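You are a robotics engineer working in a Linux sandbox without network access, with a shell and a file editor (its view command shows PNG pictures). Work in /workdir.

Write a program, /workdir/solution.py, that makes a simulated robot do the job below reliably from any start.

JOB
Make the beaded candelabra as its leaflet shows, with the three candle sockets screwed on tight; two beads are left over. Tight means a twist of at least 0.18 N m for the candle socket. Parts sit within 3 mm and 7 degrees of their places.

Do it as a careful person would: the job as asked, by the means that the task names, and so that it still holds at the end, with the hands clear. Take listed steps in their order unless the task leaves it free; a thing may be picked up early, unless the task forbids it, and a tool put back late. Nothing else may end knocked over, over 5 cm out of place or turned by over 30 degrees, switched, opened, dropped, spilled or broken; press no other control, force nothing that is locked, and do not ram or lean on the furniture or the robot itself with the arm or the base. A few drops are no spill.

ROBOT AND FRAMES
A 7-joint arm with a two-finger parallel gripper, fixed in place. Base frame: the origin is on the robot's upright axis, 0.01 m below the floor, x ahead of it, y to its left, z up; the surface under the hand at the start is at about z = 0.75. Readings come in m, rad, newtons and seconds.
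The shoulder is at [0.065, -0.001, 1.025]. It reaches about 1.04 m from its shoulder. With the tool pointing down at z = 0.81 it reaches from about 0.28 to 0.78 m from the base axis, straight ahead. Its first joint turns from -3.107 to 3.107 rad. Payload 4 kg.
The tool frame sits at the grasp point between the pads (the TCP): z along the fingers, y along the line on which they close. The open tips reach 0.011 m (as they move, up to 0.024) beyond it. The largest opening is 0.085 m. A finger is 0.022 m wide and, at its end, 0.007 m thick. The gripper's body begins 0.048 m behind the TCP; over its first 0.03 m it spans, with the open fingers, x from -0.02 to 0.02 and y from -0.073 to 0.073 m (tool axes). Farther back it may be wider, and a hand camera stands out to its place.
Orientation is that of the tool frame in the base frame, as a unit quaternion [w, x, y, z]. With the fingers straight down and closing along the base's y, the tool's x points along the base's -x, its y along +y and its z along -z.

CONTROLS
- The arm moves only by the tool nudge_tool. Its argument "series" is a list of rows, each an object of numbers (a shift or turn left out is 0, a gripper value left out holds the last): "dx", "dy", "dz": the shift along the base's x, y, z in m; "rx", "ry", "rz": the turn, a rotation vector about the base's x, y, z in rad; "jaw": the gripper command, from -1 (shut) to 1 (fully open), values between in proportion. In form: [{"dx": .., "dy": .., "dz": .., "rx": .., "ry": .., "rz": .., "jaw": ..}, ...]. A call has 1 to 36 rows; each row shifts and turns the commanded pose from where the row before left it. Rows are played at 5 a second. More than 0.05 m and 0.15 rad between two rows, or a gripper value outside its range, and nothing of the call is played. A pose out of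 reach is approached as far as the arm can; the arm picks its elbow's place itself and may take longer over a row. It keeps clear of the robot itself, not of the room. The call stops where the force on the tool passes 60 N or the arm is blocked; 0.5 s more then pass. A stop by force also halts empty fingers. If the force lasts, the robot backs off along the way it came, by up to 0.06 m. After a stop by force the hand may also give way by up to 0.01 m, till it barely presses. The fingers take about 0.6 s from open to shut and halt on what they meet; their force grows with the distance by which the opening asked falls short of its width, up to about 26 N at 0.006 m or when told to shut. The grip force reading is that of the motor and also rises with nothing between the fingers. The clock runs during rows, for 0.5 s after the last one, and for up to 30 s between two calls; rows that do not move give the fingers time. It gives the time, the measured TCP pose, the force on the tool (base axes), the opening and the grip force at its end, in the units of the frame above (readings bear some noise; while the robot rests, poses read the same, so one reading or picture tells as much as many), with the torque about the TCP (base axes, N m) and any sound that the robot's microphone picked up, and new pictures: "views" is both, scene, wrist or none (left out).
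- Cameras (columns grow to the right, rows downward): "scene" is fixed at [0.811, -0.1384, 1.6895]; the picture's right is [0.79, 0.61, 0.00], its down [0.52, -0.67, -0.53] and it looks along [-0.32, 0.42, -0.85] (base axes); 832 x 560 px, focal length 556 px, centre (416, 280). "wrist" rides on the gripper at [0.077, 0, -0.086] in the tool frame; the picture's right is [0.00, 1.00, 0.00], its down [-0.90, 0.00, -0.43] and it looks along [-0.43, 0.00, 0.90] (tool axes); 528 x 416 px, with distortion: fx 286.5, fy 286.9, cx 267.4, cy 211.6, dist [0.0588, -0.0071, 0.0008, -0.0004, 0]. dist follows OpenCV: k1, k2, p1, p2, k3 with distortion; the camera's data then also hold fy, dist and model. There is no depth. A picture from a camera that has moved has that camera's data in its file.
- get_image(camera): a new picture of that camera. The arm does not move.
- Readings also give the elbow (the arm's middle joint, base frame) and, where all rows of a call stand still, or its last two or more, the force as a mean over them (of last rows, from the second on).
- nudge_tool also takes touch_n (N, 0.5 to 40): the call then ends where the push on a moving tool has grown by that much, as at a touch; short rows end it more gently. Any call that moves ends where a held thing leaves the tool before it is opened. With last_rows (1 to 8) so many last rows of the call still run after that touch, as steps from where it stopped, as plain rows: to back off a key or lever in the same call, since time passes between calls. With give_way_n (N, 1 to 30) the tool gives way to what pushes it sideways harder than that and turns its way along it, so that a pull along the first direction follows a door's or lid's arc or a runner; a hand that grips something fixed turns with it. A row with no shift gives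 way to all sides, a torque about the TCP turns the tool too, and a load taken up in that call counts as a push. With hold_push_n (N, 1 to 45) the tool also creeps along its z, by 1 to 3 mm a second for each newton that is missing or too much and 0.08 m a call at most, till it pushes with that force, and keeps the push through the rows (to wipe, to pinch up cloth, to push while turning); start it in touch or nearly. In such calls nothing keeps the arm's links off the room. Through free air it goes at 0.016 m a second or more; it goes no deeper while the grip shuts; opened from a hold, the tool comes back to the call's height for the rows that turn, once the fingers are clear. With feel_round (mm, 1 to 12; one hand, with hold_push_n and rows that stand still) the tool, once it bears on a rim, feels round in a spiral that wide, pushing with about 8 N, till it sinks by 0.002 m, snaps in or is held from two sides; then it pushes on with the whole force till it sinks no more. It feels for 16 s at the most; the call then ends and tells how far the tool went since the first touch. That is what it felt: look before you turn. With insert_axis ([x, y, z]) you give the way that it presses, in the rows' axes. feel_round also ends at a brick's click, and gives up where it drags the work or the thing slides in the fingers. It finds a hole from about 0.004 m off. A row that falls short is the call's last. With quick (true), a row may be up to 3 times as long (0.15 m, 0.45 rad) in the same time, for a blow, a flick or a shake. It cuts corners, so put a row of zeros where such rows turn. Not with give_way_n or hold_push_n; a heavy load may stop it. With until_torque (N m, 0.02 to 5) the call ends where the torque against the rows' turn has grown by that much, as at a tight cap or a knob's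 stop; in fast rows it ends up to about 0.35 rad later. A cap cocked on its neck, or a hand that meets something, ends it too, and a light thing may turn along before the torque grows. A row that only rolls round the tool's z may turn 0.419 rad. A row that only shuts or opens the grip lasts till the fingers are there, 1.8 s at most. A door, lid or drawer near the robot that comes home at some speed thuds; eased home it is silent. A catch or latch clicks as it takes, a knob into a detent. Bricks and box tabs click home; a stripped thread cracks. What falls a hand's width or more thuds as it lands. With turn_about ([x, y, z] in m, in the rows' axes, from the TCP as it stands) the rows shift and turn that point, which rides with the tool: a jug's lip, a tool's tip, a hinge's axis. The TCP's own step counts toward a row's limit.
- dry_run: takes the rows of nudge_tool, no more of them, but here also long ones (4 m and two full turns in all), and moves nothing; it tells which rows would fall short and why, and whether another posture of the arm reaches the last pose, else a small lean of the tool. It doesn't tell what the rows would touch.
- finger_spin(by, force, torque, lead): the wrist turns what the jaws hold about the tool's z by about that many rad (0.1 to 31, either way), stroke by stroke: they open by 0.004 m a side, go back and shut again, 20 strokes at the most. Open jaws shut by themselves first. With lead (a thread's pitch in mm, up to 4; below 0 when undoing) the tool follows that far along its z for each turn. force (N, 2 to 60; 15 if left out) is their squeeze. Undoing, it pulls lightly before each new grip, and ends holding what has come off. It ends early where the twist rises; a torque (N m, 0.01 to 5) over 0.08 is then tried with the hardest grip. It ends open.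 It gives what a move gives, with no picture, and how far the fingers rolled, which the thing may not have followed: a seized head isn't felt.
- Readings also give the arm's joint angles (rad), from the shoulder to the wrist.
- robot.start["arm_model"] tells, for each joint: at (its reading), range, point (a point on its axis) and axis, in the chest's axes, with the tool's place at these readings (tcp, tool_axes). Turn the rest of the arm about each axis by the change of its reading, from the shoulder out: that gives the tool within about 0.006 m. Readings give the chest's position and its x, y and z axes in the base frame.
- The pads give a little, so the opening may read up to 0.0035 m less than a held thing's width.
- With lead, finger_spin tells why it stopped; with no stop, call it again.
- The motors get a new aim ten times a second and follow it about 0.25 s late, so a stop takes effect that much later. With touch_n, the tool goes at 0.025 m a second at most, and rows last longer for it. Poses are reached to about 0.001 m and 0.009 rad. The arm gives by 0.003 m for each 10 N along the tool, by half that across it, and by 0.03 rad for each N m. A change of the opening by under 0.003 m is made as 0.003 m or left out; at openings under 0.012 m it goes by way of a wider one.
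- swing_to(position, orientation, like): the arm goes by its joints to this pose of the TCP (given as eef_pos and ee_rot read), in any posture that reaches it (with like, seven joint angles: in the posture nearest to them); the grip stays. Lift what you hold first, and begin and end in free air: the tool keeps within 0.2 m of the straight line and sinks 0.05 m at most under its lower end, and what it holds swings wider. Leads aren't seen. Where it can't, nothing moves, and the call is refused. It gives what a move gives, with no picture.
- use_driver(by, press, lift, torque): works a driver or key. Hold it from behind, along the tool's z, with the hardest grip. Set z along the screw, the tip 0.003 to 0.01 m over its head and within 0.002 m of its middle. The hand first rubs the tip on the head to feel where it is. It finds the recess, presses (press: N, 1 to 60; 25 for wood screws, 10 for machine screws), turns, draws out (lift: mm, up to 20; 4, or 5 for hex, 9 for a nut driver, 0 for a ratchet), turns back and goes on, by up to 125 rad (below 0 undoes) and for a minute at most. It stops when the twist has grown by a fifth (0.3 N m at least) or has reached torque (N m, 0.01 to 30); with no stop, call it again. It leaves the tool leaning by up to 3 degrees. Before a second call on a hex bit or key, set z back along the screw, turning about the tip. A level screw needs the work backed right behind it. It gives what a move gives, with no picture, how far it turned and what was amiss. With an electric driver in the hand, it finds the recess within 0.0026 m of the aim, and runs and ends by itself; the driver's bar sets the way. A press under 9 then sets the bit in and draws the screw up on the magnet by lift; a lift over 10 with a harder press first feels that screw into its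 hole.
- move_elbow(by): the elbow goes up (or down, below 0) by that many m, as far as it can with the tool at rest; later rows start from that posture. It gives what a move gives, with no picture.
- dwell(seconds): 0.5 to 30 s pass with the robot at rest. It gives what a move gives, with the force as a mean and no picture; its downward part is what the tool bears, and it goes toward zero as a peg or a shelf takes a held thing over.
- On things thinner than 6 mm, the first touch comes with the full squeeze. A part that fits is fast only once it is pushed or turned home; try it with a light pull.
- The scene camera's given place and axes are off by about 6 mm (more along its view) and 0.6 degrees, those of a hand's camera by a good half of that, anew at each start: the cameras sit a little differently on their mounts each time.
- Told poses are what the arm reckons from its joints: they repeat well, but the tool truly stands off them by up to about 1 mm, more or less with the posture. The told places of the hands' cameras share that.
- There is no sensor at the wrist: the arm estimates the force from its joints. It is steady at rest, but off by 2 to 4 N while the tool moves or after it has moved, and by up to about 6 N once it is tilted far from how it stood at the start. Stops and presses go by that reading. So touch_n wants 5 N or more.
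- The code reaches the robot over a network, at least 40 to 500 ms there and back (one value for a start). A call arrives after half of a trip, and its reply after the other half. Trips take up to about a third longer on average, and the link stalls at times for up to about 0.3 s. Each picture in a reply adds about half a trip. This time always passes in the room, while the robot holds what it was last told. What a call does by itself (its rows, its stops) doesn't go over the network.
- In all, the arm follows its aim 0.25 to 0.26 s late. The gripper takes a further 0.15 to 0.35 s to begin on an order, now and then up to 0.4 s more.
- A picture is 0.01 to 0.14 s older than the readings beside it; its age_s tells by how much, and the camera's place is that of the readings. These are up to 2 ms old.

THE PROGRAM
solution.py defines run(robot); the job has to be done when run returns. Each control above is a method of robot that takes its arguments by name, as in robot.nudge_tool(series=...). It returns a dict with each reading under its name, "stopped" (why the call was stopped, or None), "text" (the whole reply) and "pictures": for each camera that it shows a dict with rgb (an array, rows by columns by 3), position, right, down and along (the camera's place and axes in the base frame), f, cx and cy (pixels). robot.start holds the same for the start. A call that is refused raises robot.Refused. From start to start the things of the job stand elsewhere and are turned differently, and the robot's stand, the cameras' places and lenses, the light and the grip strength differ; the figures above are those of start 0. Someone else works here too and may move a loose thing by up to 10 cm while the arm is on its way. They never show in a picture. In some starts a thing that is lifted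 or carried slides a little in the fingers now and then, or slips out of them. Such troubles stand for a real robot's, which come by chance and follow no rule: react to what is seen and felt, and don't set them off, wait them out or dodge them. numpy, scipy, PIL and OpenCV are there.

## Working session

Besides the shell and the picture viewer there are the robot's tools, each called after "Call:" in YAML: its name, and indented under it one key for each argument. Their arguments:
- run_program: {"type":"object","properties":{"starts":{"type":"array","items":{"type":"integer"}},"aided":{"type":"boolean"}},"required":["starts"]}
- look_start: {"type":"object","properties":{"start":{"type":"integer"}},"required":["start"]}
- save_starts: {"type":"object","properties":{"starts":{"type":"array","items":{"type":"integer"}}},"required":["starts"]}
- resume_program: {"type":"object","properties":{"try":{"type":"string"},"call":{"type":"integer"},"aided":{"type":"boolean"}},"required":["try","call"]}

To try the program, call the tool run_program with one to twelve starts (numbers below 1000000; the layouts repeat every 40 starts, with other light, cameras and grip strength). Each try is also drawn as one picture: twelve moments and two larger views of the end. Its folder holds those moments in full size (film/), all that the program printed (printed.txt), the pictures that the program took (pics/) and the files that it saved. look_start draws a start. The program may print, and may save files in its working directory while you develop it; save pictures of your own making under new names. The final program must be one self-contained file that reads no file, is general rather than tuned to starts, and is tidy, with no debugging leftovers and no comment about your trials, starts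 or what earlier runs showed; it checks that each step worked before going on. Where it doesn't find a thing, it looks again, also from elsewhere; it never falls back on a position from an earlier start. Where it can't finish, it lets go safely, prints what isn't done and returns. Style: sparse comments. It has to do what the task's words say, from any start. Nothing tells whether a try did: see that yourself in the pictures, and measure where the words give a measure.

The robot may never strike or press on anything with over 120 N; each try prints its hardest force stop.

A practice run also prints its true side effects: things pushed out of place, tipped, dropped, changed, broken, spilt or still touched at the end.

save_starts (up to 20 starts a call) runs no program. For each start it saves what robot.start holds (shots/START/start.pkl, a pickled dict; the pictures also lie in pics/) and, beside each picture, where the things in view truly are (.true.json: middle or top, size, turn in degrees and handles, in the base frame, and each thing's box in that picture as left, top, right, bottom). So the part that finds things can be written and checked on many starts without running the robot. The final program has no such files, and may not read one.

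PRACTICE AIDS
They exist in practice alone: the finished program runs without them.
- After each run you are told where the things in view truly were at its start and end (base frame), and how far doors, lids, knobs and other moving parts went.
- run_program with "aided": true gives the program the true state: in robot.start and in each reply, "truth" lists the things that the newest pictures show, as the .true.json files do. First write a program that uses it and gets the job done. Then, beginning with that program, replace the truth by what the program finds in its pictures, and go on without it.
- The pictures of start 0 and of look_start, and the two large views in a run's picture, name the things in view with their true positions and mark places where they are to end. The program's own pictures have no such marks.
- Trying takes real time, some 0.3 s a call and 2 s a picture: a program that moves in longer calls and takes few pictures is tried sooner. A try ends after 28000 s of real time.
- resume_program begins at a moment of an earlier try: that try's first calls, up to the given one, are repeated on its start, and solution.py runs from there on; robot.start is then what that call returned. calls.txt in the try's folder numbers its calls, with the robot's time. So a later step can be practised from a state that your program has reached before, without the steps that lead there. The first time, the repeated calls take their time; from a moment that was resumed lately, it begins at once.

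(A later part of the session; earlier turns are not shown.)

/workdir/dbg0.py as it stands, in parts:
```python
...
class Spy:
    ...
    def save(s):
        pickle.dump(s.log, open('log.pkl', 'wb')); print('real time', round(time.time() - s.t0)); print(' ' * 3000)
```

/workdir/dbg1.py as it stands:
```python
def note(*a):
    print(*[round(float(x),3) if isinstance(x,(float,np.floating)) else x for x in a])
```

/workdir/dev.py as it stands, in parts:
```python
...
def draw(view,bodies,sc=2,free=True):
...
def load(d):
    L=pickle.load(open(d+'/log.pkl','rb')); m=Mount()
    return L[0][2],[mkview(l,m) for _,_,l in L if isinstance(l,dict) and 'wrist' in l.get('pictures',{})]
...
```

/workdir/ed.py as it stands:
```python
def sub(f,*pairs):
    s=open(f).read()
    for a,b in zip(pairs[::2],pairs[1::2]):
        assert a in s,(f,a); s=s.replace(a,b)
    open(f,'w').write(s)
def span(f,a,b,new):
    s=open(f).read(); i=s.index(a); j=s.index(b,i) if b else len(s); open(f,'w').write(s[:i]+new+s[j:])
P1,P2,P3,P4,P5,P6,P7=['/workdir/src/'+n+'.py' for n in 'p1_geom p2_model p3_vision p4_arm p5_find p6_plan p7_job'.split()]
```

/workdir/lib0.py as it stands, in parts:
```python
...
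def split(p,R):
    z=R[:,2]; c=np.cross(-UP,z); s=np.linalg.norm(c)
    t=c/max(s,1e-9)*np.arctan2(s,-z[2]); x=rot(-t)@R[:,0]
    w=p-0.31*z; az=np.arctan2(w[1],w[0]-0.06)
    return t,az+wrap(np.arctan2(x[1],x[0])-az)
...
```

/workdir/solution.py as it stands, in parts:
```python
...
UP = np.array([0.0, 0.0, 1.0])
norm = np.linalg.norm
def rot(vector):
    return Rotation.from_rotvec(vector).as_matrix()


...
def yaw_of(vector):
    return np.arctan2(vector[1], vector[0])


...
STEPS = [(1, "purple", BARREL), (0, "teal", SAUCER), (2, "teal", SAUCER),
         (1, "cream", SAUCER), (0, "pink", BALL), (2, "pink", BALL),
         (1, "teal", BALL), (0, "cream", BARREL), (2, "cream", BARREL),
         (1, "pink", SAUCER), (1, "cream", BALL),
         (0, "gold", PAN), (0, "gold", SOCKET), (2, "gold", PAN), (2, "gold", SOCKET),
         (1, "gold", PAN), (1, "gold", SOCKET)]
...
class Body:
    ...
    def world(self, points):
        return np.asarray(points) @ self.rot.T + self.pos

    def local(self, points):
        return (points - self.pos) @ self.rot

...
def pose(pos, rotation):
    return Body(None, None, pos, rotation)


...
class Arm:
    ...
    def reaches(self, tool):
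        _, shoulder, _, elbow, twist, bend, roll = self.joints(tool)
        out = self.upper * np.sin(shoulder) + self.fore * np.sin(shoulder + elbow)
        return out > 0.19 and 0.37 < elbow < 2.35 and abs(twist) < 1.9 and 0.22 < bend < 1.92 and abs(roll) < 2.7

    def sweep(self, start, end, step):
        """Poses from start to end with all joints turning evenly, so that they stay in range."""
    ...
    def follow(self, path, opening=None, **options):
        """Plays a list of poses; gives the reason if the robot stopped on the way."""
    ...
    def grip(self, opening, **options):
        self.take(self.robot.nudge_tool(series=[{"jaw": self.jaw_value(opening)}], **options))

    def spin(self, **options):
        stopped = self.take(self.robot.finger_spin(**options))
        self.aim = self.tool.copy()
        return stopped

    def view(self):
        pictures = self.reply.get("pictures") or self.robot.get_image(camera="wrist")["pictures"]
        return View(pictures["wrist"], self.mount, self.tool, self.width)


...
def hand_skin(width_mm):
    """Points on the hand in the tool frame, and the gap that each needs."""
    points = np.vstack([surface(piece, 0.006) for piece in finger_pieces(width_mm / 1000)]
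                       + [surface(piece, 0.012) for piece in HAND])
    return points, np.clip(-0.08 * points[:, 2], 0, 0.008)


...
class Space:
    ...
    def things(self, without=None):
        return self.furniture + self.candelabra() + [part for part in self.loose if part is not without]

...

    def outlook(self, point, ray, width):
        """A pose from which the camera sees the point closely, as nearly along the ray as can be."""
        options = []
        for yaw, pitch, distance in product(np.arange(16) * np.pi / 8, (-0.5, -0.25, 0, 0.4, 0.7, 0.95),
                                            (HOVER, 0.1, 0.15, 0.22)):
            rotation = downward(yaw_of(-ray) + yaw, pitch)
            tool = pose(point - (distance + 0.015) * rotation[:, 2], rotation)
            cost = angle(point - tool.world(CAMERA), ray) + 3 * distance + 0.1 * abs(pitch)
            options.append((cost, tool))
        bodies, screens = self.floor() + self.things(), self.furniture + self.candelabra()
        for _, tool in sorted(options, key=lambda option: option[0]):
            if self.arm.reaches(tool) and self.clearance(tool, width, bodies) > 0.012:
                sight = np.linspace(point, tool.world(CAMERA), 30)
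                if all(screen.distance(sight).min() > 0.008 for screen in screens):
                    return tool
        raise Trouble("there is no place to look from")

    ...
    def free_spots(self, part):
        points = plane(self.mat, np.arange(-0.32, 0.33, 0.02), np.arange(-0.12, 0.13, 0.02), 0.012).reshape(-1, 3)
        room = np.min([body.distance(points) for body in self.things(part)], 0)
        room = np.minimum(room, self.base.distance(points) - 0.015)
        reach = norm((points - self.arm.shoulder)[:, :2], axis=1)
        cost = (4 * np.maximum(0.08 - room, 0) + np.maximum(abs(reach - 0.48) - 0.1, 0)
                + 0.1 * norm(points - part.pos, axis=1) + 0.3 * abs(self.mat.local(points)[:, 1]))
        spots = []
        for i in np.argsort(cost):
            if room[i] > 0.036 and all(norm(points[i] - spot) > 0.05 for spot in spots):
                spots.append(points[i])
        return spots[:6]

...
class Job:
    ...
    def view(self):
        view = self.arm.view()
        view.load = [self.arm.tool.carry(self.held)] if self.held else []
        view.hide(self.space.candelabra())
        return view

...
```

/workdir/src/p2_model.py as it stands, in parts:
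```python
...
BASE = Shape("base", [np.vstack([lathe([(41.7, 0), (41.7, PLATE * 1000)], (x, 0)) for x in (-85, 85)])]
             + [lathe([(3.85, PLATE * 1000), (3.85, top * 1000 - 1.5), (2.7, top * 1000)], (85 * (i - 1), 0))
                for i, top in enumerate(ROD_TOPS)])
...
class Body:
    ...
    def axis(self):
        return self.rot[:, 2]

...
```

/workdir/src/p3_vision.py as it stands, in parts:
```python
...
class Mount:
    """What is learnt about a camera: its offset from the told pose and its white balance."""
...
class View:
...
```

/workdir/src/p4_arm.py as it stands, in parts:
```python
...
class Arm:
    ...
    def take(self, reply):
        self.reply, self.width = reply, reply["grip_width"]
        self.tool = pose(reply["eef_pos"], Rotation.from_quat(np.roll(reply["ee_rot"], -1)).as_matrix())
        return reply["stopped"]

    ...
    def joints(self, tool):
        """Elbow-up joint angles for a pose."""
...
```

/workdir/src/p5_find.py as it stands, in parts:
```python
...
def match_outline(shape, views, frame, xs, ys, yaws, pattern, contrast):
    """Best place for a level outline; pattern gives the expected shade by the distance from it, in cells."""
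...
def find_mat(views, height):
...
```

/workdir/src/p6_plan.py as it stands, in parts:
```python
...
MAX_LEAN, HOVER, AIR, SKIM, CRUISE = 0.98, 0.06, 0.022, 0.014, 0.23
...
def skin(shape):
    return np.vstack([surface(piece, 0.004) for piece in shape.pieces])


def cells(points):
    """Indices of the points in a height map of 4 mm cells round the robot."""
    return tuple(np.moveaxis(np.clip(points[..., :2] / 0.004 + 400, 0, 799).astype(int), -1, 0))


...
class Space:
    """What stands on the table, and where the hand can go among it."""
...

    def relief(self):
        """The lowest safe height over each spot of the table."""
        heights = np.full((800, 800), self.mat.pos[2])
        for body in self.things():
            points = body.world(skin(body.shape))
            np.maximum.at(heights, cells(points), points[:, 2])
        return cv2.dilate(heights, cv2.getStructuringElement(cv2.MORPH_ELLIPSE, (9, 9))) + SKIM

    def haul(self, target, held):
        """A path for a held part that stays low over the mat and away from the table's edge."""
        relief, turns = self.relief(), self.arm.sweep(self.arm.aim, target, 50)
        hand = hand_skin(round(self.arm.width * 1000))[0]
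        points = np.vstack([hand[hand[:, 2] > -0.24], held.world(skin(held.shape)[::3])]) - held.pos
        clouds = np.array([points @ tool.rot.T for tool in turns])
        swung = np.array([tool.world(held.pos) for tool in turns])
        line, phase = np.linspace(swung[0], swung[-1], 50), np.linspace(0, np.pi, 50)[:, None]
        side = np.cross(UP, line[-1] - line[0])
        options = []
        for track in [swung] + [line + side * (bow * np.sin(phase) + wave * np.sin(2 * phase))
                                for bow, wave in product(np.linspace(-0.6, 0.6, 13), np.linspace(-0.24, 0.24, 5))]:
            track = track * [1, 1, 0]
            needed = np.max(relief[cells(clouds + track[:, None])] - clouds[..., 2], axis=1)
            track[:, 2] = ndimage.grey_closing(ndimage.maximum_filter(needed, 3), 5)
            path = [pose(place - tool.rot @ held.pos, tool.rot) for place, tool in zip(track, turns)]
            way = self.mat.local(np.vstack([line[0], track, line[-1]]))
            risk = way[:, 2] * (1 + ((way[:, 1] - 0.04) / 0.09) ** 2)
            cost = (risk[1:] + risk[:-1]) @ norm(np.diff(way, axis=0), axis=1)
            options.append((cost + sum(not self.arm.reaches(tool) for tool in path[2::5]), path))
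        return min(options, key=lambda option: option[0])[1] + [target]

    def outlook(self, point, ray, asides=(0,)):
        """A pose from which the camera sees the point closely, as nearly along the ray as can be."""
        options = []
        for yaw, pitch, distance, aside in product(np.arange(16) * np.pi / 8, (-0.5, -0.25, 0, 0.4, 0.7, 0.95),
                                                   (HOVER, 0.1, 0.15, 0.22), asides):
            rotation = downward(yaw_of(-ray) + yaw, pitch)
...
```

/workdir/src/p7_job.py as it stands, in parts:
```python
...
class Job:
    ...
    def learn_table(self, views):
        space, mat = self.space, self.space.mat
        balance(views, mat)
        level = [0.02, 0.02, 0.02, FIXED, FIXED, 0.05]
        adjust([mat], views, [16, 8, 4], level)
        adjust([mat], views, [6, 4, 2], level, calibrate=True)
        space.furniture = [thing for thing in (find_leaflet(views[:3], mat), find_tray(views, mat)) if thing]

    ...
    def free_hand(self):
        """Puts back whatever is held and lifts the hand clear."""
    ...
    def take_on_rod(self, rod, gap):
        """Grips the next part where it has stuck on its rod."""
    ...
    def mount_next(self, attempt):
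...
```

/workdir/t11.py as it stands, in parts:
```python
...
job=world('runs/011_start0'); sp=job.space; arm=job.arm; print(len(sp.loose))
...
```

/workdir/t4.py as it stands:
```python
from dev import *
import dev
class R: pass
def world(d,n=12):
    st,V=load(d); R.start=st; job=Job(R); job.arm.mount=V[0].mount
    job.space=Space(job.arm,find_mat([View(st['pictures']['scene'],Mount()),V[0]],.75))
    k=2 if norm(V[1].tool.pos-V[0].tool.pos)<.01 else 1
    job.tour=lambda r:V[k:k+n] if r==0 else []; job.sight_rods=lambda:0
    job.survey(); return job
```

View /workdir/v/a.png

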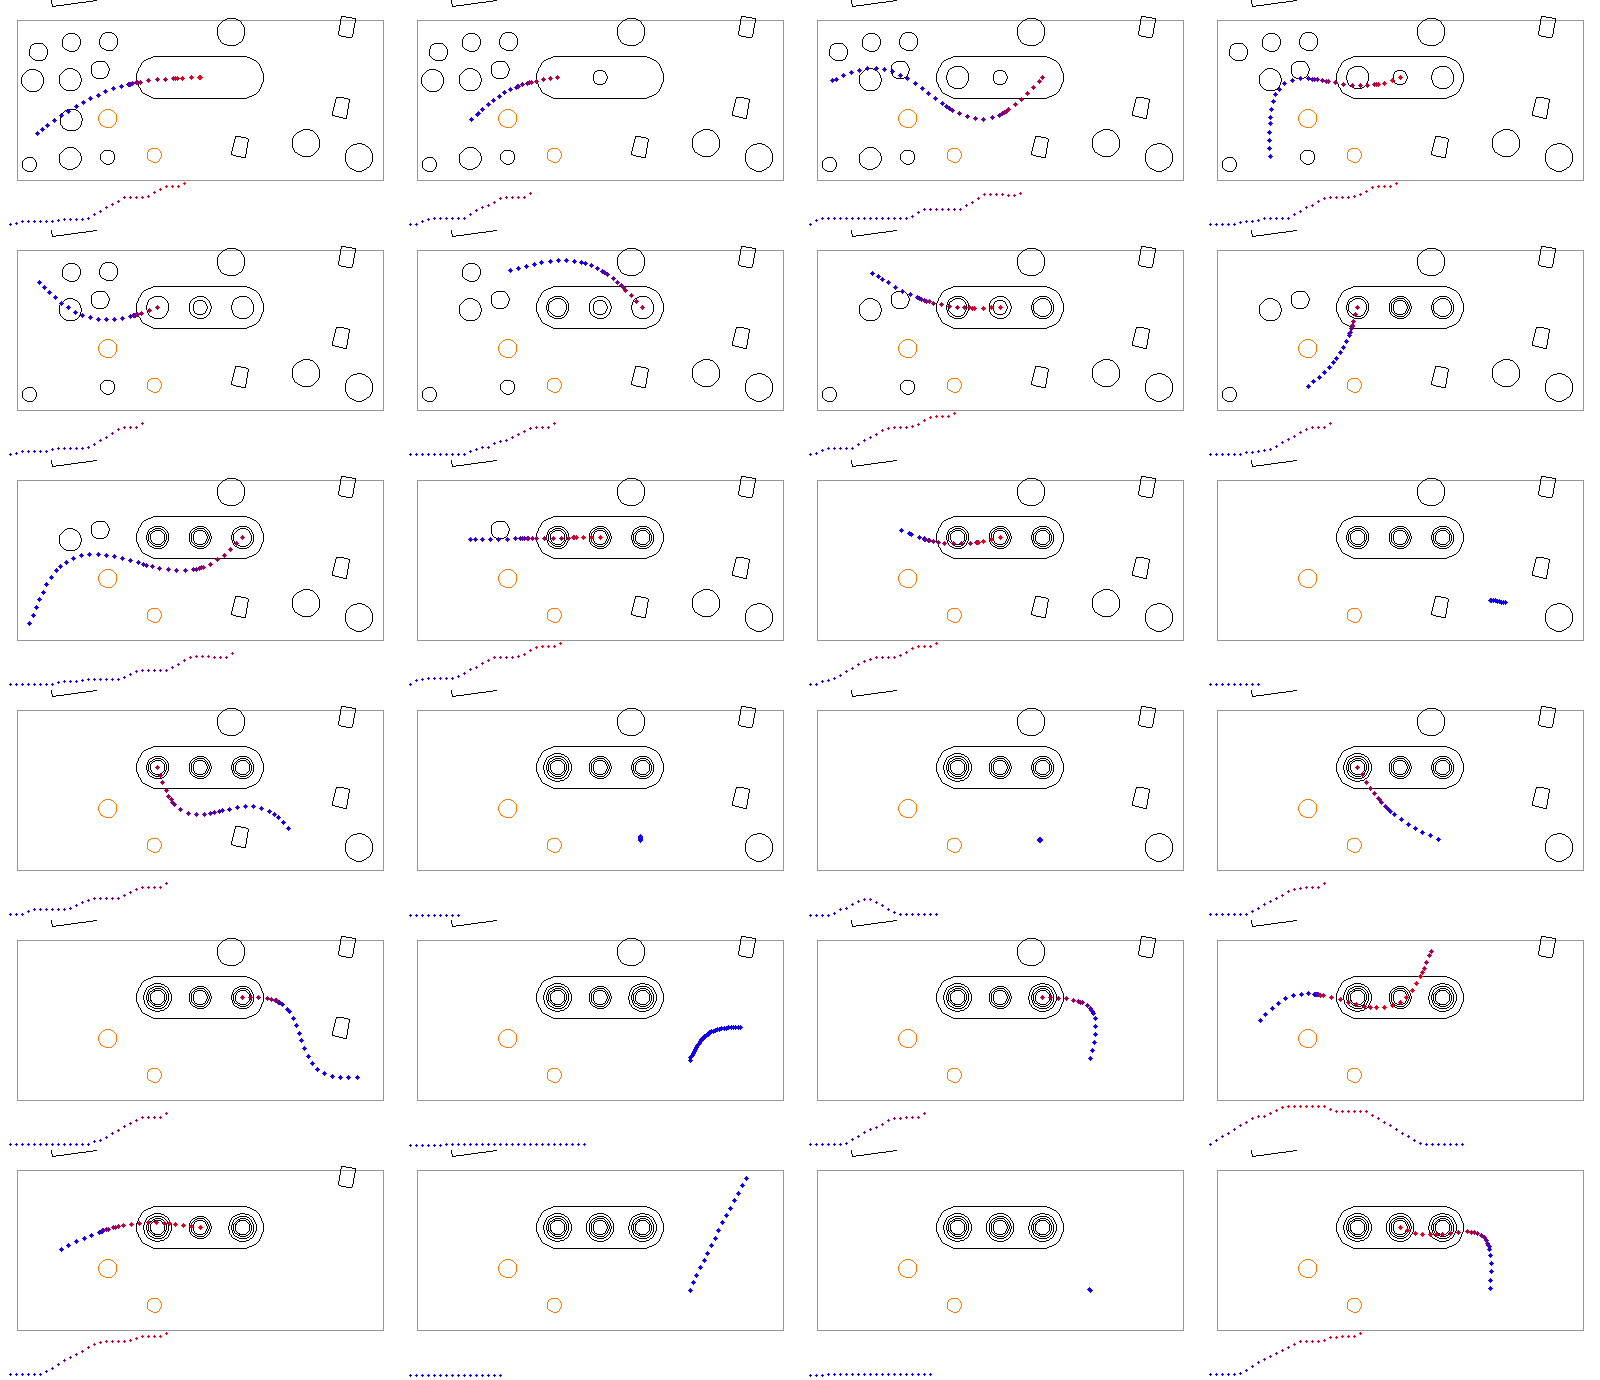

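```bash
cd /workdir && python - <<'E'
from ed import *
span(P6,'    def relief(','    def outlook(','''    def relief(self):
        """The lowest safe height over each spot of the table, for three widths of margin."""
        heights = np.full((800, 800), self.mat.pos[2])
        for body in self.things():
            points = body.world(skin(body.shape))
            np.maximum.at(heights, cells(points), points[:, 2])
        return np.array([cv2.dilate(heights + SKIM, cv2.getStructuringElement(cv2.MORPH_ELLIPSE, (size, size)))
                         for size in (5, 7, 9)])

    def haul(self, target, held):
        """A path for a held part that stays low over the mat and away from the table's edge."""
        relief, turns = self.relief(), self.arm.sweep(self.arm.aim, target, 50)
        hand = hand_skin(round(self.arm.width * 1000))[0]
        points = np.vstack([hand[hand[:, 2] > -0.24], held.world(skin(held.shape)[::3])]) - held.pos
        clouds = np.array([points @ tool.rot.T for tool in turns])
        swung = np.array([tool.world(held.pos) for tool in turns])
        line, phase = np.linspace(swung[0], swung[-1], 50), np.linspace(0, np.pi, 50)[:, None]
        side = np.cross(UP, line[-1] - line[0])
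        margin = np.minimum(np.sin(phase) * norm(side) / 0.08, 2).astype(int)
        options = []
        for track in [swung] + [line + side * (bow * np.sin(phase) + wave * np.sin(2 * phase))
                                for bow, wave in product(np.linspace(-0.6, 0.6, 13), np.linspace(-0.24, 0.24, 5))]:
            track = track * [1, 1, 0]
            needed = np.max(relief[(margin, *cells(clouds + track[:, None]))] - clouds[..., 2], axis=1)
            track[:, 2] = ndimage.grey_closing(ndimage.maximum_filter(needed, 3), 5)
            path = [pose(place - tool.rot @ held.pos, tool.rot) for place, tool in zip(track, turns)]
            way = np.vstack([line[0], track, line[-1]])
            _, y, height = self.mat.local(way).T
            over_things = relief[0][cells(way)] > self.mat.pos[2] + SKIM + 0.025
            risk = height * (1 + over_things + ((y - 0.05) / 0.11) ** 2)
            cost = (risk[1:] + risk[:-1]) @ norm(np.diff(way, axis=0), axis=1)
            options.append((cost + sum(not self.arm.reaches(tool) for tool in path[2::5]), path))
        return min(options, key=lambda option: option[0])[1] + [target]

''')
sub(P6,'0.1 * norm(points - part.pos, axis=1)','0.2 * norm(points - part.pos, axis=1)')
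E
python t11.py | tail -24 | awk '{printf "%s; ", $0}'
cat > exp3.py <<'E'
main=run
JOBS=[]; _init=Job.__init__
def _i(s,r): _init(s,r); JOBS.append(s)
Job.__init__=_i
def probe(job,robot):
    arm=job.arm; sp=job.space
    job.todo=[STEPS[-1]]; sp.built.pop()
    def state(tag):
        arm.view(); tr=[t for t in arm.reply.get('truth',[]) if 'socket' in t['name'] and norm(t['centre']-arm.tool.pos)<.03]
        print('PROBE',tag,round(yaw_of(arm.tool.rot[:,0]),4),arm.reply['ft_torque'][2],[(t['yaw'],t['centre'][2]) for t in tr]); return arm.reply['ft_torque'][2]
    job.take_on_rod(1,0)
    for sign,lim,n in ((-1,.25,12),(1,9,12)):
        t0=state('gripped')
        for i in range(n):
            arm.follow([pose(arm.aim.pos,rot(sign*.011*UP)@arm.aim.rot)])
            if abs(state(sign)-t0)>lim: break
        arm.grip(.04); state('open'); arm.grip(0)
    arm.spin(by=-17,lead=-1.25,torque=.7); arm.spin(by=-3,lead=-1.25,torque=.7); arm.grip(.04); state('loose')
    job.free_hand(); job.mount_next(1); print('PROBE redone')
def run(r):
    robot=Spy(r)
    try:
        main(robot)
        if not JOBS[0].todo and int(abs(r.start['eef_pos'][0])*1e4)%2: probe(JOBS[0],robot)
    except Exception as e:
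        import traceback; print(traceback.format_exc())
    finally: robot.save()
E
cat src/p*.py dbg0.py dbg1.py exp3.py > solution.py; python - <<'E'
import pickle
print([(s,int(abs(pickle.load(open(f'/workdir/shots/{s}/start.pkl','rb'))['eef_pos'][0])*1e4)%2) for s in (0,1,5,14,16,29,30,31,34)])
E
```

```text
purple barrel 34 0.8 0.014 0 0.342; teal saucer 20 0.3 0.014 0 0.953; teal saucer 42 0.3 0.012 0 0.35; cream saucer 31 0.3 0.014 0 0.768; pink ball 23 0.3 0.014 0 0.343; pink ball 25 0.3 0.011 0 0.334; teal ball 25 0.3 0.014 0 0.805; cream barrel 21 0.3 0.014 0 0.942; cream barrel 43 0.3 0.013 0 0.35; pink saucer 27 0.3 0.013 0 0.343; cream ball 25 0.3 0.015 0 0.348; gold drip pan 9 0.2 0.05 0 0.932; gold drip pan 27 0.3 0.008 0 0.453; gold socket 9 0.2 0.05 0 0.931; gold socket 22 0.3 0.006 0 0.957; gold socket 20 0.3 0.014 0 0.344; gold drip pan 27 0.3 0.014 0 0.415; gold socket 30 0.3 0.05 0 0.948; gold socket 22 0.4 0.011 0 0.835; gold drip pan 33 0.3 0.01 9 0.953; gold drip pan 25 0.3 0.014 0 0.504; gold socket 16 0.3 0.03 0 0.947; gold socket 21 0.3 0.05 0 0.982; gold socket 23 0.3 0.008 0 0.634; [(0, 1), (1, 1), (5, 0), (14, 1), (16, 0), (29, 0), (30, 0), (31, 1), (34, 0)]
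```

Call:
run_program:
  starts: [0,5,14,16,29,31]
  aided: true

```text
start 0: the program ran to its end; ended at 1033 s after 449 calls; force stops 0; side effects: none; picture: runs/013_start0/film.png
truly, at the start (base frame, m): teal saucer bead middle [0.297, 0.577, 0.768], turned -40.0 degrees; pink ball bead middle [0.464, 0.54, 0.776], turned -40.0 degrees; cream barrel bead middle [0.185, 0.452, 0.779], turned 152.0 degrees; drip pan middle [0.664, 0.398, 0.766], turned -11.0 degrees; purple barrel bead middle [0.236, 0.49, 0.779], turned 157.0 degrees; cream saucer bead middle [0.255, 0.409, 0.768], turned -40.0 degrees; teal ball bead middle [0.406, 0.586, 0.776], turned -40.0 degrees; pink saucer bead middle [0.356, 0.53, 0.768], turned -40.0 degrees; cream ball bead middle [0.414, 0.507, 0.776], turned -128.0 degrees; drip pan middle [0.7, 0.041, 0.766], turned -97.0 degrees; teal saucer bead middle [0.306, 0.467, 0.768], turned -40.0 degrees; pink ball bead middle [0.343, 0.613, 0.776], turned 176.0 degrees; cream barrel bead middle [0.315, 0.363, 0.779], turned -40.0 degrees; drip pan middle [0.637, 0.133, 0.766], turned -132.0 degrees; candle socket middle [0.849, 0.257, 0.774], turned -139.0 degrees; candle socket middle [0.531, 0.21, 0.774], turned 40.0 degrees
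truly, at the end (base frame, m): drip pan middle [0.664, 0.398, 0.766], turned -11.0 degrees; teal saucer bead middle [0.493, 0.422, 0.79], turned -151.0 degrees; pink ball bead middle [0.493, 0.422, 0.815], turned 172.0 degrees; candle socket middle [0.846, 0.259, 0.773], turned 135.0 degrees; candle socket middle [0.743, 0.142, 0.773], turned -43.0 degrees; candelabra base middle [0.558, 0.367, 0.847], turned -40.0 degrees; grey project board middle [0.53, 0.333, 0.755], turned -40.0 degrees; pink barrel bead middle [0.389, 0.307, 0.779], turned -40.0 degrees

start 5: the program ran to its end; ended at 195 s after 79 calls; force stops 0; side effects: none; picture: runs/013_start5/film.png
truly, at the start (base frame, m): teal saucer bead middle [0.406, 0.55, 0.762], turned -49.0 degrees; pink ball bead middle [0.565, 0.485, 0.769], turned -49.0 degrees; cream barrel bead middle [0.29, 0.448, 0.772], turned -49.0 degrees; drip pan middle [0.779, 0.275, 0.759], turned -147.0 degrees; purple barrel bead middle [0.349, 0.5, 0.772], turned -49.0 degrees; cream saucer bead middle [0.324, 0.399, 0.762], turned -18.0 degrees; teal ball bead middle [0.515, 0.541, 0.769], turned -49.0 degrees; pink saucer bead middle [0.457, 0.494, 0.762], turned -49.0 degrees; cream ball bead middle [0.506, 0.434, 0.769], turned -49.0 degrees; drip pan middle [0.863, -0.001, 0.755], turned 45.0 degrees; teal saucer bead middle [0.397, 0.44, 0.762], turned -49.0 degrees; pink ball bead middle [0.465, 0.599, 0.769], turned -49.0 degrees; cream barrel bead middle [0.388, 0.336, 0.772], turned -49.0 degrees; drip pan middle [0.744, 0.138, 0.759], turned 12.0 degrees; candle socket middle [0.619, 0.2, 0.767], turned 140.0 degrees; candle socket middle [0.579, 0.116, 0.767], turned -124.0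 degrees
truly, at the end (base frame, m): teal saucer bead middle [0.406, 0.55, 0.762], turned -49.0 degrees; pink ball bead middle [0.565, 0.485, 0.769], turned -49.0 degrees; cream barrel bead middle [0.29, 0.448, 0.772], turned -49.0 degrees; drip pan middle [0.779, 0.275, 0.759], turned -147.0 degrees; purple barrel bead middle [0.349, 0.5, 0.772], turned -49.0 degrees; cream saucer bead middle [0.324, 0.399, 0.762], turned -18.0 degrees; teal ball bead middle [0.515, 0.541, 0.769], turned -49.0 degrees; pink saucer bead middle [0.457, 0.494, 0.762], turned -49.0 degrees; cream ball bead middle [0.506, 0.434, 0.769], turned -49.0 degrees; drip pan middle [0.863, -0.001, 0.755], turned 45.0 degrees; teal saucer bead middle [0.397, 0.44, 0.762], turned -49.0 degrees; pink ball bead middle [0.465, 0.599, 0.769], turned -49.0 degrees; cream barrel bead middle [0.388, 0.336, 0.772], turned -49.0 degrees; drip pan middle [0.744, 0.138, 0.759], turned 12.0 degrees; candle socket middle [0.619, 0.2, 0.767], turned 140.0 degrees; candle socket middle [0.579, 0.116, 0.767], turned -124.0 degrees

start 14: the program ran to its end; ended at 1760 s after 691 calls; force stops 0; side effects: none; picture: runs/013_start14/film.png
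truly, at the start (base frame, m): teal saucer bead middle [0.311, 0.605, 0.761], turned -58.0 degrees; pink ball bead middle [0.468, 0.525, 0.769], turned -48.0 degrees; cream barrel bead middle [0.194, 0.483, 0.772], turned -48.0 degrees; drip pan middle [0.795, 0.176, 0.759], turned 44.0 degrees; purple barrel bead middle [0.275, 0.534, 0.772], turned -140.0 degrees; cream saucer bead middle [0.242, 0.427, 0.761], turned -48.0 degrees; teal ball bead middle [0.418, 0.579, 0.769], turned -48.0 degrees; pink saucer bead middle [0.349, 0.518, 0.761], turned 51.0 degrees; cream ball bead middle [0.407, 0.485, 0.769], turned 152.0 degrees; drip pan middle [0.693, -0.027, 0.755], turned -127.0 degrees; teal saucer bead middle [0.301, 0.477, 0.761], turned -48.0 degrees; pink ball bead middle [0.367, 0.637, 0.769], turned -48.0 degrees; cream barrel bead middle [0.323, 0.36, 0.772], turned -11.0 degrees; drip pan middle [0.482, 0.182, 0.759], turned -159.0 degrees; candle socket middle [0.525, 0.231, 0.766], turned -49.0 degrees; candle socket middle [0.427, 0.227, 0.766], turned 167.0 degrees
truly, at the end (base frame, m): teal saucer bead middle [0.592, 0.276, 0.783], turned -83.0 degrees; pink ball bead middle [0.479, 0.403, 0.808], turned 53.0 degrees; drip pan middle [0.535, 0.34, 0.916], turned 112.0 degrees; purple barrel bead middle [0.535, 0.34, 0.794], turned 118.0 degrees; cream saucer bead middle [0.535, 0.34, 0.821], turned 176.0 degrees; teal ball bead middle [0.536, 0.34, 0.845], turned -166.0 degrees; pink saucer bead middle [0.535, 0.34, 0.87], turned -73.0 degrees; cream ball bead middle [0.536, 0.34, 0.894], turned 35.0 degrees; drip pan middle [0.592, 0.276, 0.868], turned -10.0 degrees; teal saucer bead middle [0.479, 0.403, 0.783], turned 33.0 degrees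; pink ball bead middle [0.592, 0.277, 0.808], turned -60.0 degrees; cream barrel bead middle [0.479, 0.403, 0.843], turned -34.0 degrees; drip pan middle [0.478, 0.403, 0.868], turned -160.0 degrees; candle socket middle [0.592, 0.276, 0.885], turned -76.0 degrees; candle socket middle [0.479, 0.403, 0.885], turned -43.0 degrees; candle socket middle [0.628, 0.104, 0.771], turned 65.0 degrees

start 16: the program ran to its end; ended at 1475 s after 491 calls; force stops 0; side effects: none; picture: runs/013_start16/film.png
truly, at the start (base frame, m): teal saucer bead middle [0.164, 0.639, 0.749], turned -42.0 degrees; pink ball bead middle [0.33, 0.597, 0.756], turned -42.0 degrees; cream barrel bead middle [0.092, 0.519, 0.759], turned -129.0 degrees; drip pan middle [0.576, 0.319, 0.746], turned -76.0 degrees; purple barrel bead middle [0.114, 0.582, 0.759], turned -42.0 degrees; cream saucer bead middle [0.129, 0.467, 0.749], turned -41.0 degrees; teal ball bead middle [0.273, 0.645, 0.756], turned -42.0 degrees; pink saucer bead middle [0.221, 0.591, 0.749], turned -42.0 degrees; cream ball bead middle [0.278, 0.538, 0.756], turned -42.0 degrees; drip pan middle [0.537, 0.063, 0.746], turned 102.0 degrees; teal saucer bead middle [0.169, 0.53, 0.749], turned -42.0 degrees; pink ball bead middle [0.174, 0.741, 0.747], turned 78.0 degrees; cream barrel bead middle [0.174, 0.425, 0.759], turned -42.0 degrees; drip pan middle [0.312, 0.291, 0.746], turned 90.0 degrees; candle socket middle [0.538, 0.221, 0.754], turned 78.0 degrees; candle socket middle [0.393, 0.263, 0.754], turned 101.0 degrees
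truly, at the end (base frame, m): teal saucer bead middle [0.482, 0.365, 0.771], turned -70.0 degrees; pink ball bead middle [0.355, 0.478, 0.795], turned -77.0 degrees; cream barrel bead middle [0.482, 0.364, 0.83], turned -158.0 degrees; drip pan middle [0.418, 0.422, 0.904], turned -85.0 degrees; purple barrel bead middle [0.419, 0.421, 0.781], turned -1.0 degrees; cream saucer bead middle [0.418, 0.421, 0.809], turned -91.0 degrees; teal ball bead middle [0.418, 0.421, 0.833], turned 26.0 degrees; pink saucer bead middle [0.418, 0.421, 0.858], turned -85.0 degrees; cream ball bead middle [0.418, 0.421, 0.882], turned 39.0 degrees; drip pan middle [0.481, 0.365, 0.855], turned 152.0 degrees; teal saucer bead middle [0.355, 0.478, 0.771], turned 38.0 degrees; pink ball bead middle [0.481, 0.365, 0.795], turned -99.0 degrees; cream barrel bead middle [0.354, 0.478, 0.83], turned 31.0 degrees; drip pan middle [0.354, 0.478, 0.855], turned 76.0 degrees; candle socket middle [0.481, 0.365, 0.873], turned -63.0 degrees; candle socket middle [0.355, 0.478, 0.873], turned 71.0 degrees

start 29: the program ran to its end; ended at 1729 s after 564 calls; force stops 0; side effects: none; picture: runs/013_start29/film.png
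truly, at the start (base frame, m): teal saucer bead middle [0.388, 0.533, 0.762], turned 16.0 degrees; pink ball bead middle [0.544, 0.458, 0.77], turned -48.0 degrees; cream barrel bead middle [0.271, 0.413, 0.773], turned -48.0 degrees; drip pan middle [0.892, 0.157, 0.757], turned 165.0 degrees; purple barrel bead middle [0.335, 0.481, 0.773], turned -10.0 degrees; cream saucer bead middle [0.319, 0.358, 0.762], turned -48.0 degrees; teal ball bead middle [0.493, 0.512, 0.77], turned -48.0 degrees; pink saucer bead middle [0.436, 0.464, 0.762], turned -48.0 degrees; cream ball bead middle [0.504, 0.401, 0.77], turned 49.0 degrees; drip pan middle [0.91, 0.055, 0.76], turned 164.0 degrees; teal saucer bead middle [0.353, 0.415, 0.762], turned -148.0 degrees; pink ball bead middle [0.441, 0.569, 0.77], turned -48.0 degrees; cream barrel bead middle [0.373, 0.277, 0.773], turned -51.0 degrees; drip pan middle [0.538, 0.108, 0.76], turned 113.0 degrees; candle socket middle [0.624, 0.075, 0.767], turned 16.0 degrees; candle socket middle [0.76, 0.1, 0.767], turned -41.0 degrees
truly, at the end (base frame, m): teal saucer bead middle [0.67, 0.21, 0.784], turned -95.0 degrees; pink ball bead middle [0.557, 0.337, 0.809], turned -142.0 degrees; cream barrel bead middle [0.67, 0.211, 0.844], turned -56.0 degrees; drip pan middle [0.671, 0.211, 0.869], turned -163.0 degrees; purple barrel bead middle [0.614, 0.274, 0.795], turned 3.0 degrees; cream saucer bead middle [0.614, 0.274, 0.822], turned -151.0 degrees; teal ball bead middle [0.614, 0.274, 0.847], turned -31.0 degrees; pink saucer bead middle [0.614, 0.275, 0.871], turned -160.0 degrees; cream ball bead middle [0.614, 0.275, 0.896], turned 56.0 degrees; drip pan middle [0.614, 0.275, 0.917], turned 174.0 degrees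; teal saucer bead middle [0.557, 0.337, 0.784], turned 111.0 degrees; pink ball bead middle [0.671, 0.211, 0.809], turned -166.0 degrees; cream barrel bead middle [0.557, 0.338, 0.844], turned -150.0 degrees; drip pan middle [0.557, 0.337, 0.869], turned 157.0 degrees; candle socket middle [0.557, 0.337, 0.886], turned -164.0 degrees; candle socket middle [0.67, 0.211, 0.886], turned -143.0 degrees

start 31: the program ran to its end; ended at 19 s after 11 calls; force stops 0; side effects: none; picture: runs/013_start31/film.png
truly, at the start (base frame, m): teal saucer bead middle [0.304, 0.477, 0.758], turned -49.0 degrees; pink ball bead middle [0.446, 0.372, 0.765], turned 45.0 degrees; cream barrel bead middle [0.178, 0.393, 0.768], turned 60.0 degrees; drip pan middle [0.806, 0.104, 0.752], turned -94.0 degrees; purple barrel bead middle [0.229, 0.441, 0.768], turned -82.0 degrees; cream saucer bead middle [0.229, 0.301, 0.758], turned 122.0 degrees; teal ball bead middle [0.413, 0.468, 0.765], turned -49.0 degrees; pink saucer bead middle [0.354, 0.421, 0.758], turned -49.0 degrees; cream ball bead middle [0.384, 0.357, 0.765], turned 177.0 degrees; drip pan middle [0.683, -0.045, 0.755], turned 43.0 degrees; teal saucer bead middle [0.295, 0.368, 0.758], turned -49.0 degrees; pink ball bead middle [0.343, 0.549, 0.765], turned -116.0 degrees; cream barrel bead middle [0.299, 0.26, 0.768], turned -165.0 degrees; drip pan middle [0.411, 0.123, 0.755], turned 46.0 degrees; candle socket middle [0.628, 0.01, 0.763], turned 45.0 degrees; candle socket middle [0.554, -0.026, 0.768], turned 131.0 degrees
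truly, at the end (base frame, m): teal saucer bead middle [0.304, 0.477, 0.758], turned -49.0 degrees; pink ball bead middle [0.446, 0.372, 0.765], turned 45.0 degrees; cream barrel bead middle [0.178, 0.393, 0.768], turned 60.0 degrees; drip pan middle [0.806, 0.104, 0.752], turned -94.0 degrees; purple barrel bead middle [0.229, 0.441, 0.768], turned -82.0 degrees; cream saucer bead middle [0.229, 0.301, 0.758], turned 122.0 degrees; teal ball bead middle [0.413, 0.468, 0.765], turned -49.0 degrees; pink saucer bead middle [0.354, 0.421, 0.758], turned -49.0 degrees; cream ball bead middle [0.384, 0.357, 0.765], turned 177.0 degrees; drip pan middle [0.683, -0.045, 0.755], turned 43.0 degrees; teal saucer bead middle [0.295, 0.368, 0.758], turned -49.0 degrees; pink ball bead middle [0.343, 0.549, 0.765], turned -116.0 degrees; cream barrel bead middle [0.299, 0.26, 0.768], turned -165.0 degrees; drip pan middle [0.411, 0.123, 0.755], turned 46.0 degrees; candle socket middle [0.628, 0.01, 0.763], turned 45.0 degrees; candle socket middle [0.554, -0.026, 0.768], turned 131.0 degrees
```

```bash
cd /workdir; cat > sm.sh <<'E'
for d in runs/$1*; do echo "== $d steps $(grep -c ===== $d/printed.txt)"; grep -nE "Trying again|Stopped:|is built|Error|real time|REFUSED|heard" $d/printed.txt | sed 's/ p=\[.*w=/ w=/' | cut -c1-${2:-150} | head -${3:-14}; done
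E
sh sm.sh 013
```

```text
== runs/013_start0 steps 15
497:Trying again: the arm fell short
588:Stopped: the base is not to be seen. Not done: gold socket on rod 3, gold drip pan on rod 2, gold socket on rod 2.
590:real time 1346
== runs/013_start14 steps 17
614:Trying again: the arm fell short
738:Trying again: the arm fell short
757:Trying again: the arm fell short
814:Trying again: the arm fell short
868:Trying again: the arm fell short
870:Trying again: the arm fell short
872:Trying again: the arm fell short
874:Trying again: the arm fell short
875:Stopped: a step failed again and again. Not done: gold socket on rod 2.
876:real time 2262
== runs/013_start16 steps 17
662:The candelabra is built and its three sockets are tight.
664:real time 2468
== runs/013_start29 steps 17
124:Trying again: the fingers did not close on the teal saucer
513:Trying again: the gold drip pan is no longer where it was
749:The candelabra is built and its three sockets are tight.
751:real time 2599
== runs/013_start31 steps 0
6:Trying again: the arm fell short
8:Trying again: the arm fell short
10:Trying again: the arm fell short
12:Trying again: the arm fell short
14:Trying again: the arm fell short
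16:Trying again: the arm fell short
18:Trying again: the arm fell short
20:Trying again: the arm fell short
21:Stopped: a step failed again and again. Not done: purple barrel on rod 2, teal saucer on rod 1, teal saucer on rod 3, cream saucer on rod 2, pink b
22:real time 10
== runs/013_start5 steps 0
89:Stopped: the base is not to be seen. Not done: purple barrel on rod 2, teal saucer on rod 1, teal saucer on rod 3, cream saucer on rod 2, pink ball
91:real time 120
```

```bash
cd /workdir && grep -hE "^(mat|base|leaflet|tray)" runs/013_start5/printed.txt | head -5; grep -h "^base" runs/013_start{0,5,14,16,29}/printed.txt | tr '\n' ';'; cat > t12.py <<'E'
from t4 import *
def show(d,idx):
    L=pickle.load(open(d+'/log.pkl','rb')); R.start=L[0][2]; arm=Arm(R)
    for i in idx:
        n,k,l=L[i]; arm.take(l); rows=k.get('series',[]); tot=np.array([[r.get(a,0) for a in 'dx dy dz rx ry rz'.split()] for r in rows]).sum(0) if rows else ''
        print(i,n[:5],len(rows),np.round(tot,2) if rows else '',np.round(l['eef_pos'],3),arm.tool.axis.round(2),'q',np.round(l['joint angles'],2),'m',arm.joints(arm.tool).round(2),{a:b for a,b in l.items() if 'reach' in a or 'limit' in a or 'short' in a})
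if __name__=='__main__': show(sys.argv[1],eval(sys.argv[2]))
E
echo; python t12.py runs/013_start31 'range(0,6)' | sed 's/  */ /g'; for s in 0 14; do grep -B1 "fell short" runs/013_start$s/printed.txt | grep "#" | head -5 | cut -c1-20| tr '\n' ' '; echo; done
```

```text
mat 0.487 [0.576 0.264 0.75 ]
leaflet 0.479 [-0.064  0.195 -0.01 ] -0.0
tray 0.366 [ 0.544  0.206 -0.   ] [0. 0. 0.]
base 0.243 [0.006 0.038 0.   ]
leaflet 0.382 [-0.064  0.195 -0.01 ] -0.0
base 0.53 [0.006 0.045 0.001];base 0.119 [ 0.01   0.032 -0.   ];base 0.133 [ 0.011  0.035 -0.   ];base 0.143 [ 0.01   0.036 -0.   ];base 0.243 [0.006 0.038 0.   ];base 0.204 [0.008 0.036 0.001];base 0.205 [0.008 0.036 0.001];base 0.509 [0.006 0.045 0.001];base 0.109 [ 0.007  0.036 -0.   ];base 0.119 [ 0.008  0.037 -0.   ];base 0.745 [0.001 0.045 0.002];base 0.118 [0.009 0.036 0.   ];base 0.116 [0.009 0.036 0.   ];base 0.102 [ 0.008  0.036 -0.   ];base 0.12 [ 0.009  0.037 -0.001];base 0.682 [0.002 0.045 0.001];base 0.592 [0.003 0.045 0.001];base 0.55 [0.004 0.045 0.001];base 0.795 [0.001 0.045 0.001];
0 start 0 [ 0.458 -0.039 1.087] [ 0. -0. -1.] q [ 2.13 -0.75 1.37 1.52 0.75 1.74 2.47] m [-0.1 0.21 0. 1.49 -0. 1.44 -3.05] {}
1 nudge 1 [0. 0. 0. 0. 0. 0.] [ 0.458 -0.038 1.087] [ 0. -0. -1.] q [ 2.13 -0.75 1.37 1.52 0.75 1.74 2.47] m [-0.1 0.21 0. 1.49 -0. 1.44 -3.05] {}
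2 nudge 2 [0. 0. 0.02 0. 0. 0. ] [ 0.458 -0.039 1.11 ] [ 0. -0. -1.] q [ 2.14 -0.73 1.36 1.45 0.73 1.8 2.5 ] m [-0.1 0.2 0. 1.42 -0. 1.52 -3.05] {}
3 move_ 0 [ 0.458 -0.039 1.11 ] [ 0. -0. -1.] q [ 2.28 -0.29 2.16 1.44 0.24 1.53 3.04] m [-0.1 0.2 0. 1.42 -0. 1.51 -3.05] {'out of reach, approached as far as the arm can': 'row 1'}
4 nudge 23 [-0.13 0.42 -0.06 1.06 -0.94 -2.36] [0.409 0.294 1.058] [ 0.57 -0.01 -0.82] q [ 3.06 -0.5 1.58 1.89 1.14 1.39 -0.95] m [ 1.05 0.14 0. 1.86 0.67 0.94 -0.56] {'out of reach, approached as far as the arm can': 'row 19 (row 19: joint 1 at its end (1 is at the shoulder); short by 0.015 m and 0.07 rad)'}
5 nudge 5 [-0.08 0.09 -0.01 0.52 -0. -0.3 ] [0.408 0.297 1.059] [ 0.58 -0. -0.82] q [ 3.06 -0.5 1.58 1.89 1.14 1.38 -0.96] m [ 1.05 0.13 0. 1.86 0.67 0.93 -0.58] {'out of reach, approached as far as the arm can': 'row 1 (row 1: joint 1 at its end (1 is at the shoulder); short by 0.022 m and 0.105 rad)'}
  #361 nudge 24  t=8 
  #451 nudge 13  t=1   #565 nudge 4  t=14   #583 nudge 21  t=1   #637 nudge 16  t=1   #688 nudge 16  t=1 
```

```bash
cd /workdir && (python t12.py runs/013_start0 'range(358,362)'; python t12.py runs/013_start14 '[449,450,451,563,564,565,581,582,583,636,637,686,687,688]') | sed "s/  */ /g; s/out of reach, approached as far as the arm can//; s/(1 is at the shoulder)//"; sed -n '606,614p;730,760p' runs/013_start14/printed.txt | grep -v "^  #" | cut -c1-200; cat > t13.py <<'E'
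from t4 import *
st,V=load('runs/013_start5'); mat=find_mat([View(st['pictures']['scene'],Mount()),V[0]],.75); V=V[2:14]
R.start=st; job=Job(R); job.space=Space(job.arm,mat); job.learn_table(V); print(mat.pos,V[0].mount.offset*1000)
b=match_outline(BASE, V, mat, np.arange(-0.36, 0.36, 0.003), np.arange(-0.2, 0.24, 0.003),np.arange(-1.56, 1.57, 0.04), dark_inside, 0.02); print(b[0],mat.local(b[1].pos))
cv2.imwrite('v/a.png',np.vstack([np.hstack([draw(V[i],[b[1],mat],1) for i in r]) for r in ((1,6,7),(8,11,5))]))
E
python t13.py
```

```text
358 nudge 1 [0 0 0 0 0 0] [0.725 0.128 0.786] [ 0.57 0.44 -0.7 ] q [-0.41 1.06 -0.66 1.69 0.25 -0.08 -2.52] m [-0.01 0.93 0. 1.71 -1.9 0.49 -0.7 ] {}
359 nudge 25 [-0.04 0.19 0.13 -0.45 -1.74 2.1 ] [0.686 0.315 0.92 ] [-0.13 0.87 -0.48] q [-0.24 1.64 -1.9 0.84 0.87 1.32 0.1 ] m [ 0.07 1.14 0. 0.87 -1.08 1.43 0.89] {}
360 move_ 0 [0.686 0.316 0.921] [-0.13 0.87 -0.48] q [-0.03 1.16 -0.27 0.86 -0.85 1.33 0.83] m [ 0.07 1.14 0. 0.86 -1.08 1.43 0.89] {}
361 nudge 24 [-0.06 -0.16 -0.11 0.2 -0.86 1.96] [0.587 0.193 0.81 ] [-0.63 0.29 -0.72] q [ 0.09 1.48 -0.53 0.25 0.04 2.05 2.29] m [ 0.14 1.45 0. 0.25 -0.44 2.07 2.37] {'': 'row 19 (row 19: joint 6 at its end ; short by 0.008 m and 0.07 rad)'}
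449 nudge 1 [0 0 0 0 0 0] [0.637 0.09 0.779] [-0.3 0.65 -0.7 ] q [-0.1 1.28 0.2 0.79 -0.8 1.65 -0.74] m [-0.17 1.28 0. 0.79 -0.64 1.59 -0.81] {}
450 nudge 13 [ 0. 0. 0.02 0.55 -0.94 1.32] [0.641 0.096 0.801] [-0.44 0.55 -0.71] q [-0.11 1.41 -0.03 0.39 -0.53 1.9 0.71] m [-0.11 1.41 0. 0.39 -0.56 1.9 0.72] {}
451 nudge 13 [-0. 0. 0. 0.77 -0.79 1.43] [0.637 0.098 0.804] [-0.5 0.46 -0.73] q [-0.09 1.54 -0.66 0.1 0.12 2.07 1.68] m [-0.06 1.52 0. 0.1 -0.52 2.08 1.71] {'': 'row 9 (row 9: joint 6 at its end ; short by 0.001 m and 0.14 rad)'}
563 nudge 7 [ 0. 0. -0.01 0.01 -0.01 0.03] [0.64 0.095 0.791] [-0.5 0.47 -0.73] q [-0.08 1.57 -0.68 0.06 0.14 2.07 2.29] m [-0.07 1.56 0. 0.04 -0.52 2.09 2.3 ] {}
564 nudge 1 [0 0 0 0 0 0] [0.639 0.095 0.791] [-0.5 0.46 -0.74] q [-0.09 1.56 -0.68 0.09 0.15 2.05 2.28] m [-0.07 1.52 0. 0.13 -0.5 2.05 2.33] {}
565 nudge 4 [ 0.03 -0.03 0.04 0. 0. 0. ] [0.64 0.094 0.791] [-0.5 0.46 -0.74] q [-0.08 1.57 -0.67 0.06 0.15 2.07 2.28] m [-0.07 1.54 0. 0.08 -0.51 2.08 2.31] {'': 'row 1 (row 1: joint 6 at its end ; short by 0.014 m and 0.0 rad)'}
581 nudge 10 [-0.15 0.02 -0.03 0.22 0.09 -1.39] [0.531 0.019 0.996] [-0.01 0.01 -1. ] q [ 0.42 0.47 0.6 1.48 -0.27 1.28 -1.77] m [ 0.03 0.43 0. 1.47 -0.01 1.25 -2.01] {}
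582 nudge 1 [0. 0. 0. 0. 0. 0.] [0.531 0.018 0.995] [-0.01 0.01 -1. ] q [ 0.42 0.47 0.6 1.48 -0.27 1.29 -1.77] m [ 0.03 0.44 0. 1.46 -0.01 1.25 -2.01] {}
583 nudge 21 [ 0.09 0.24 0.04 -0.04 -0.33 2.88] [0.623 0.261 1.035] [ 0.12 0.15 -0.98] q [ 0.32 0.65 -0.14 0.99 -0. 1.33 0.5 ] m [ 0.39 0.65 0. 0.99 -0.09 1.33 0.55] {}
636 nudge 1 [0. 0. 0. 0. 0. 0.] [0.622 0.128 1.012] [-0. 0.01 -1. ] q [ 0.33 0.68 0.25 1. -0.16 1.48 1.89] m [ 0.22 0.68 0. 0.99 -0.01 1.47 1.8 ] {}
637 nudge 16 [-0.36 0.41 0.04 0.58 -0.95 -1.68] [0.298 0.521 1.045] [ 0.61 -0.02 -0.79] q [ 2. 0.72 1.01 1.31 0.02 1.15 -1. ] m [ 1.48 0.57 0. 1.29 0.68 1.31 -1.46] {'': "row 15 (row 15: the arm would meet the robot's body; short by 0.01 m and 0.035 rad)"}
686 nudge 16 [ 0.48 -0.41 -0.01 0. 0. -1.4 ] [0.622 0.129 1.013] [ 0. 0. -1.] q [ 0.33 0.68 0.23 1. -0.14 1.48 1.89] m [ 0.22 0.68 0. 0.99 -0. 1.47 1.8 ] {}
687 nudge 1 [0. 0. 0. 0. 0. 0.] [0.623 0.129 1.013] [ 0. -0. -1.] q [ 0.33 0.68 0.23 1. -0.14 1.48 1.89] m [0.23 0.68 0. 0.99 0. 1.47 1.8 ] {}
688 nudge 16 [-0.36 0.41 0.04 0.58 -0.95 -1.68] [0.278 0.533 1.049] [ 0.62 0.01 -0.78] q [ 1.99 0.68 0.88 1.3 0.14 1.15 -1.19] m [ 1.52 0.57 0. 1.28 0.7 1.31 -1.58] {'': "row 16 (row 16: the arm would meet the robot's body; short by 0.023 m and 0.087 rad)"}
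confirm gold socket [-0.089 -0.027  0.021] [ 0.419 -0.908  0.02 ] [0.96, 0.86, 0.96]
Trying again: the arm fell short
Trying again: the arm fell short
Trying again: the arm fell short
mat 0.488 [0.576 0.264 0.75 ]
leaflet 0.479 [-0.064  0.195 -0.01 ] -0.0
tray 0.366 [ 0.544  0.206 -0.   ] [0. 0. 0.]
[0.5949 0.271  0.7526] [ 2.3617 -1.0214 -0.2228  2.3477 -3.9124 -0.356 ]
0.3994652689894775 [0.009 0.034 0.   ]
```

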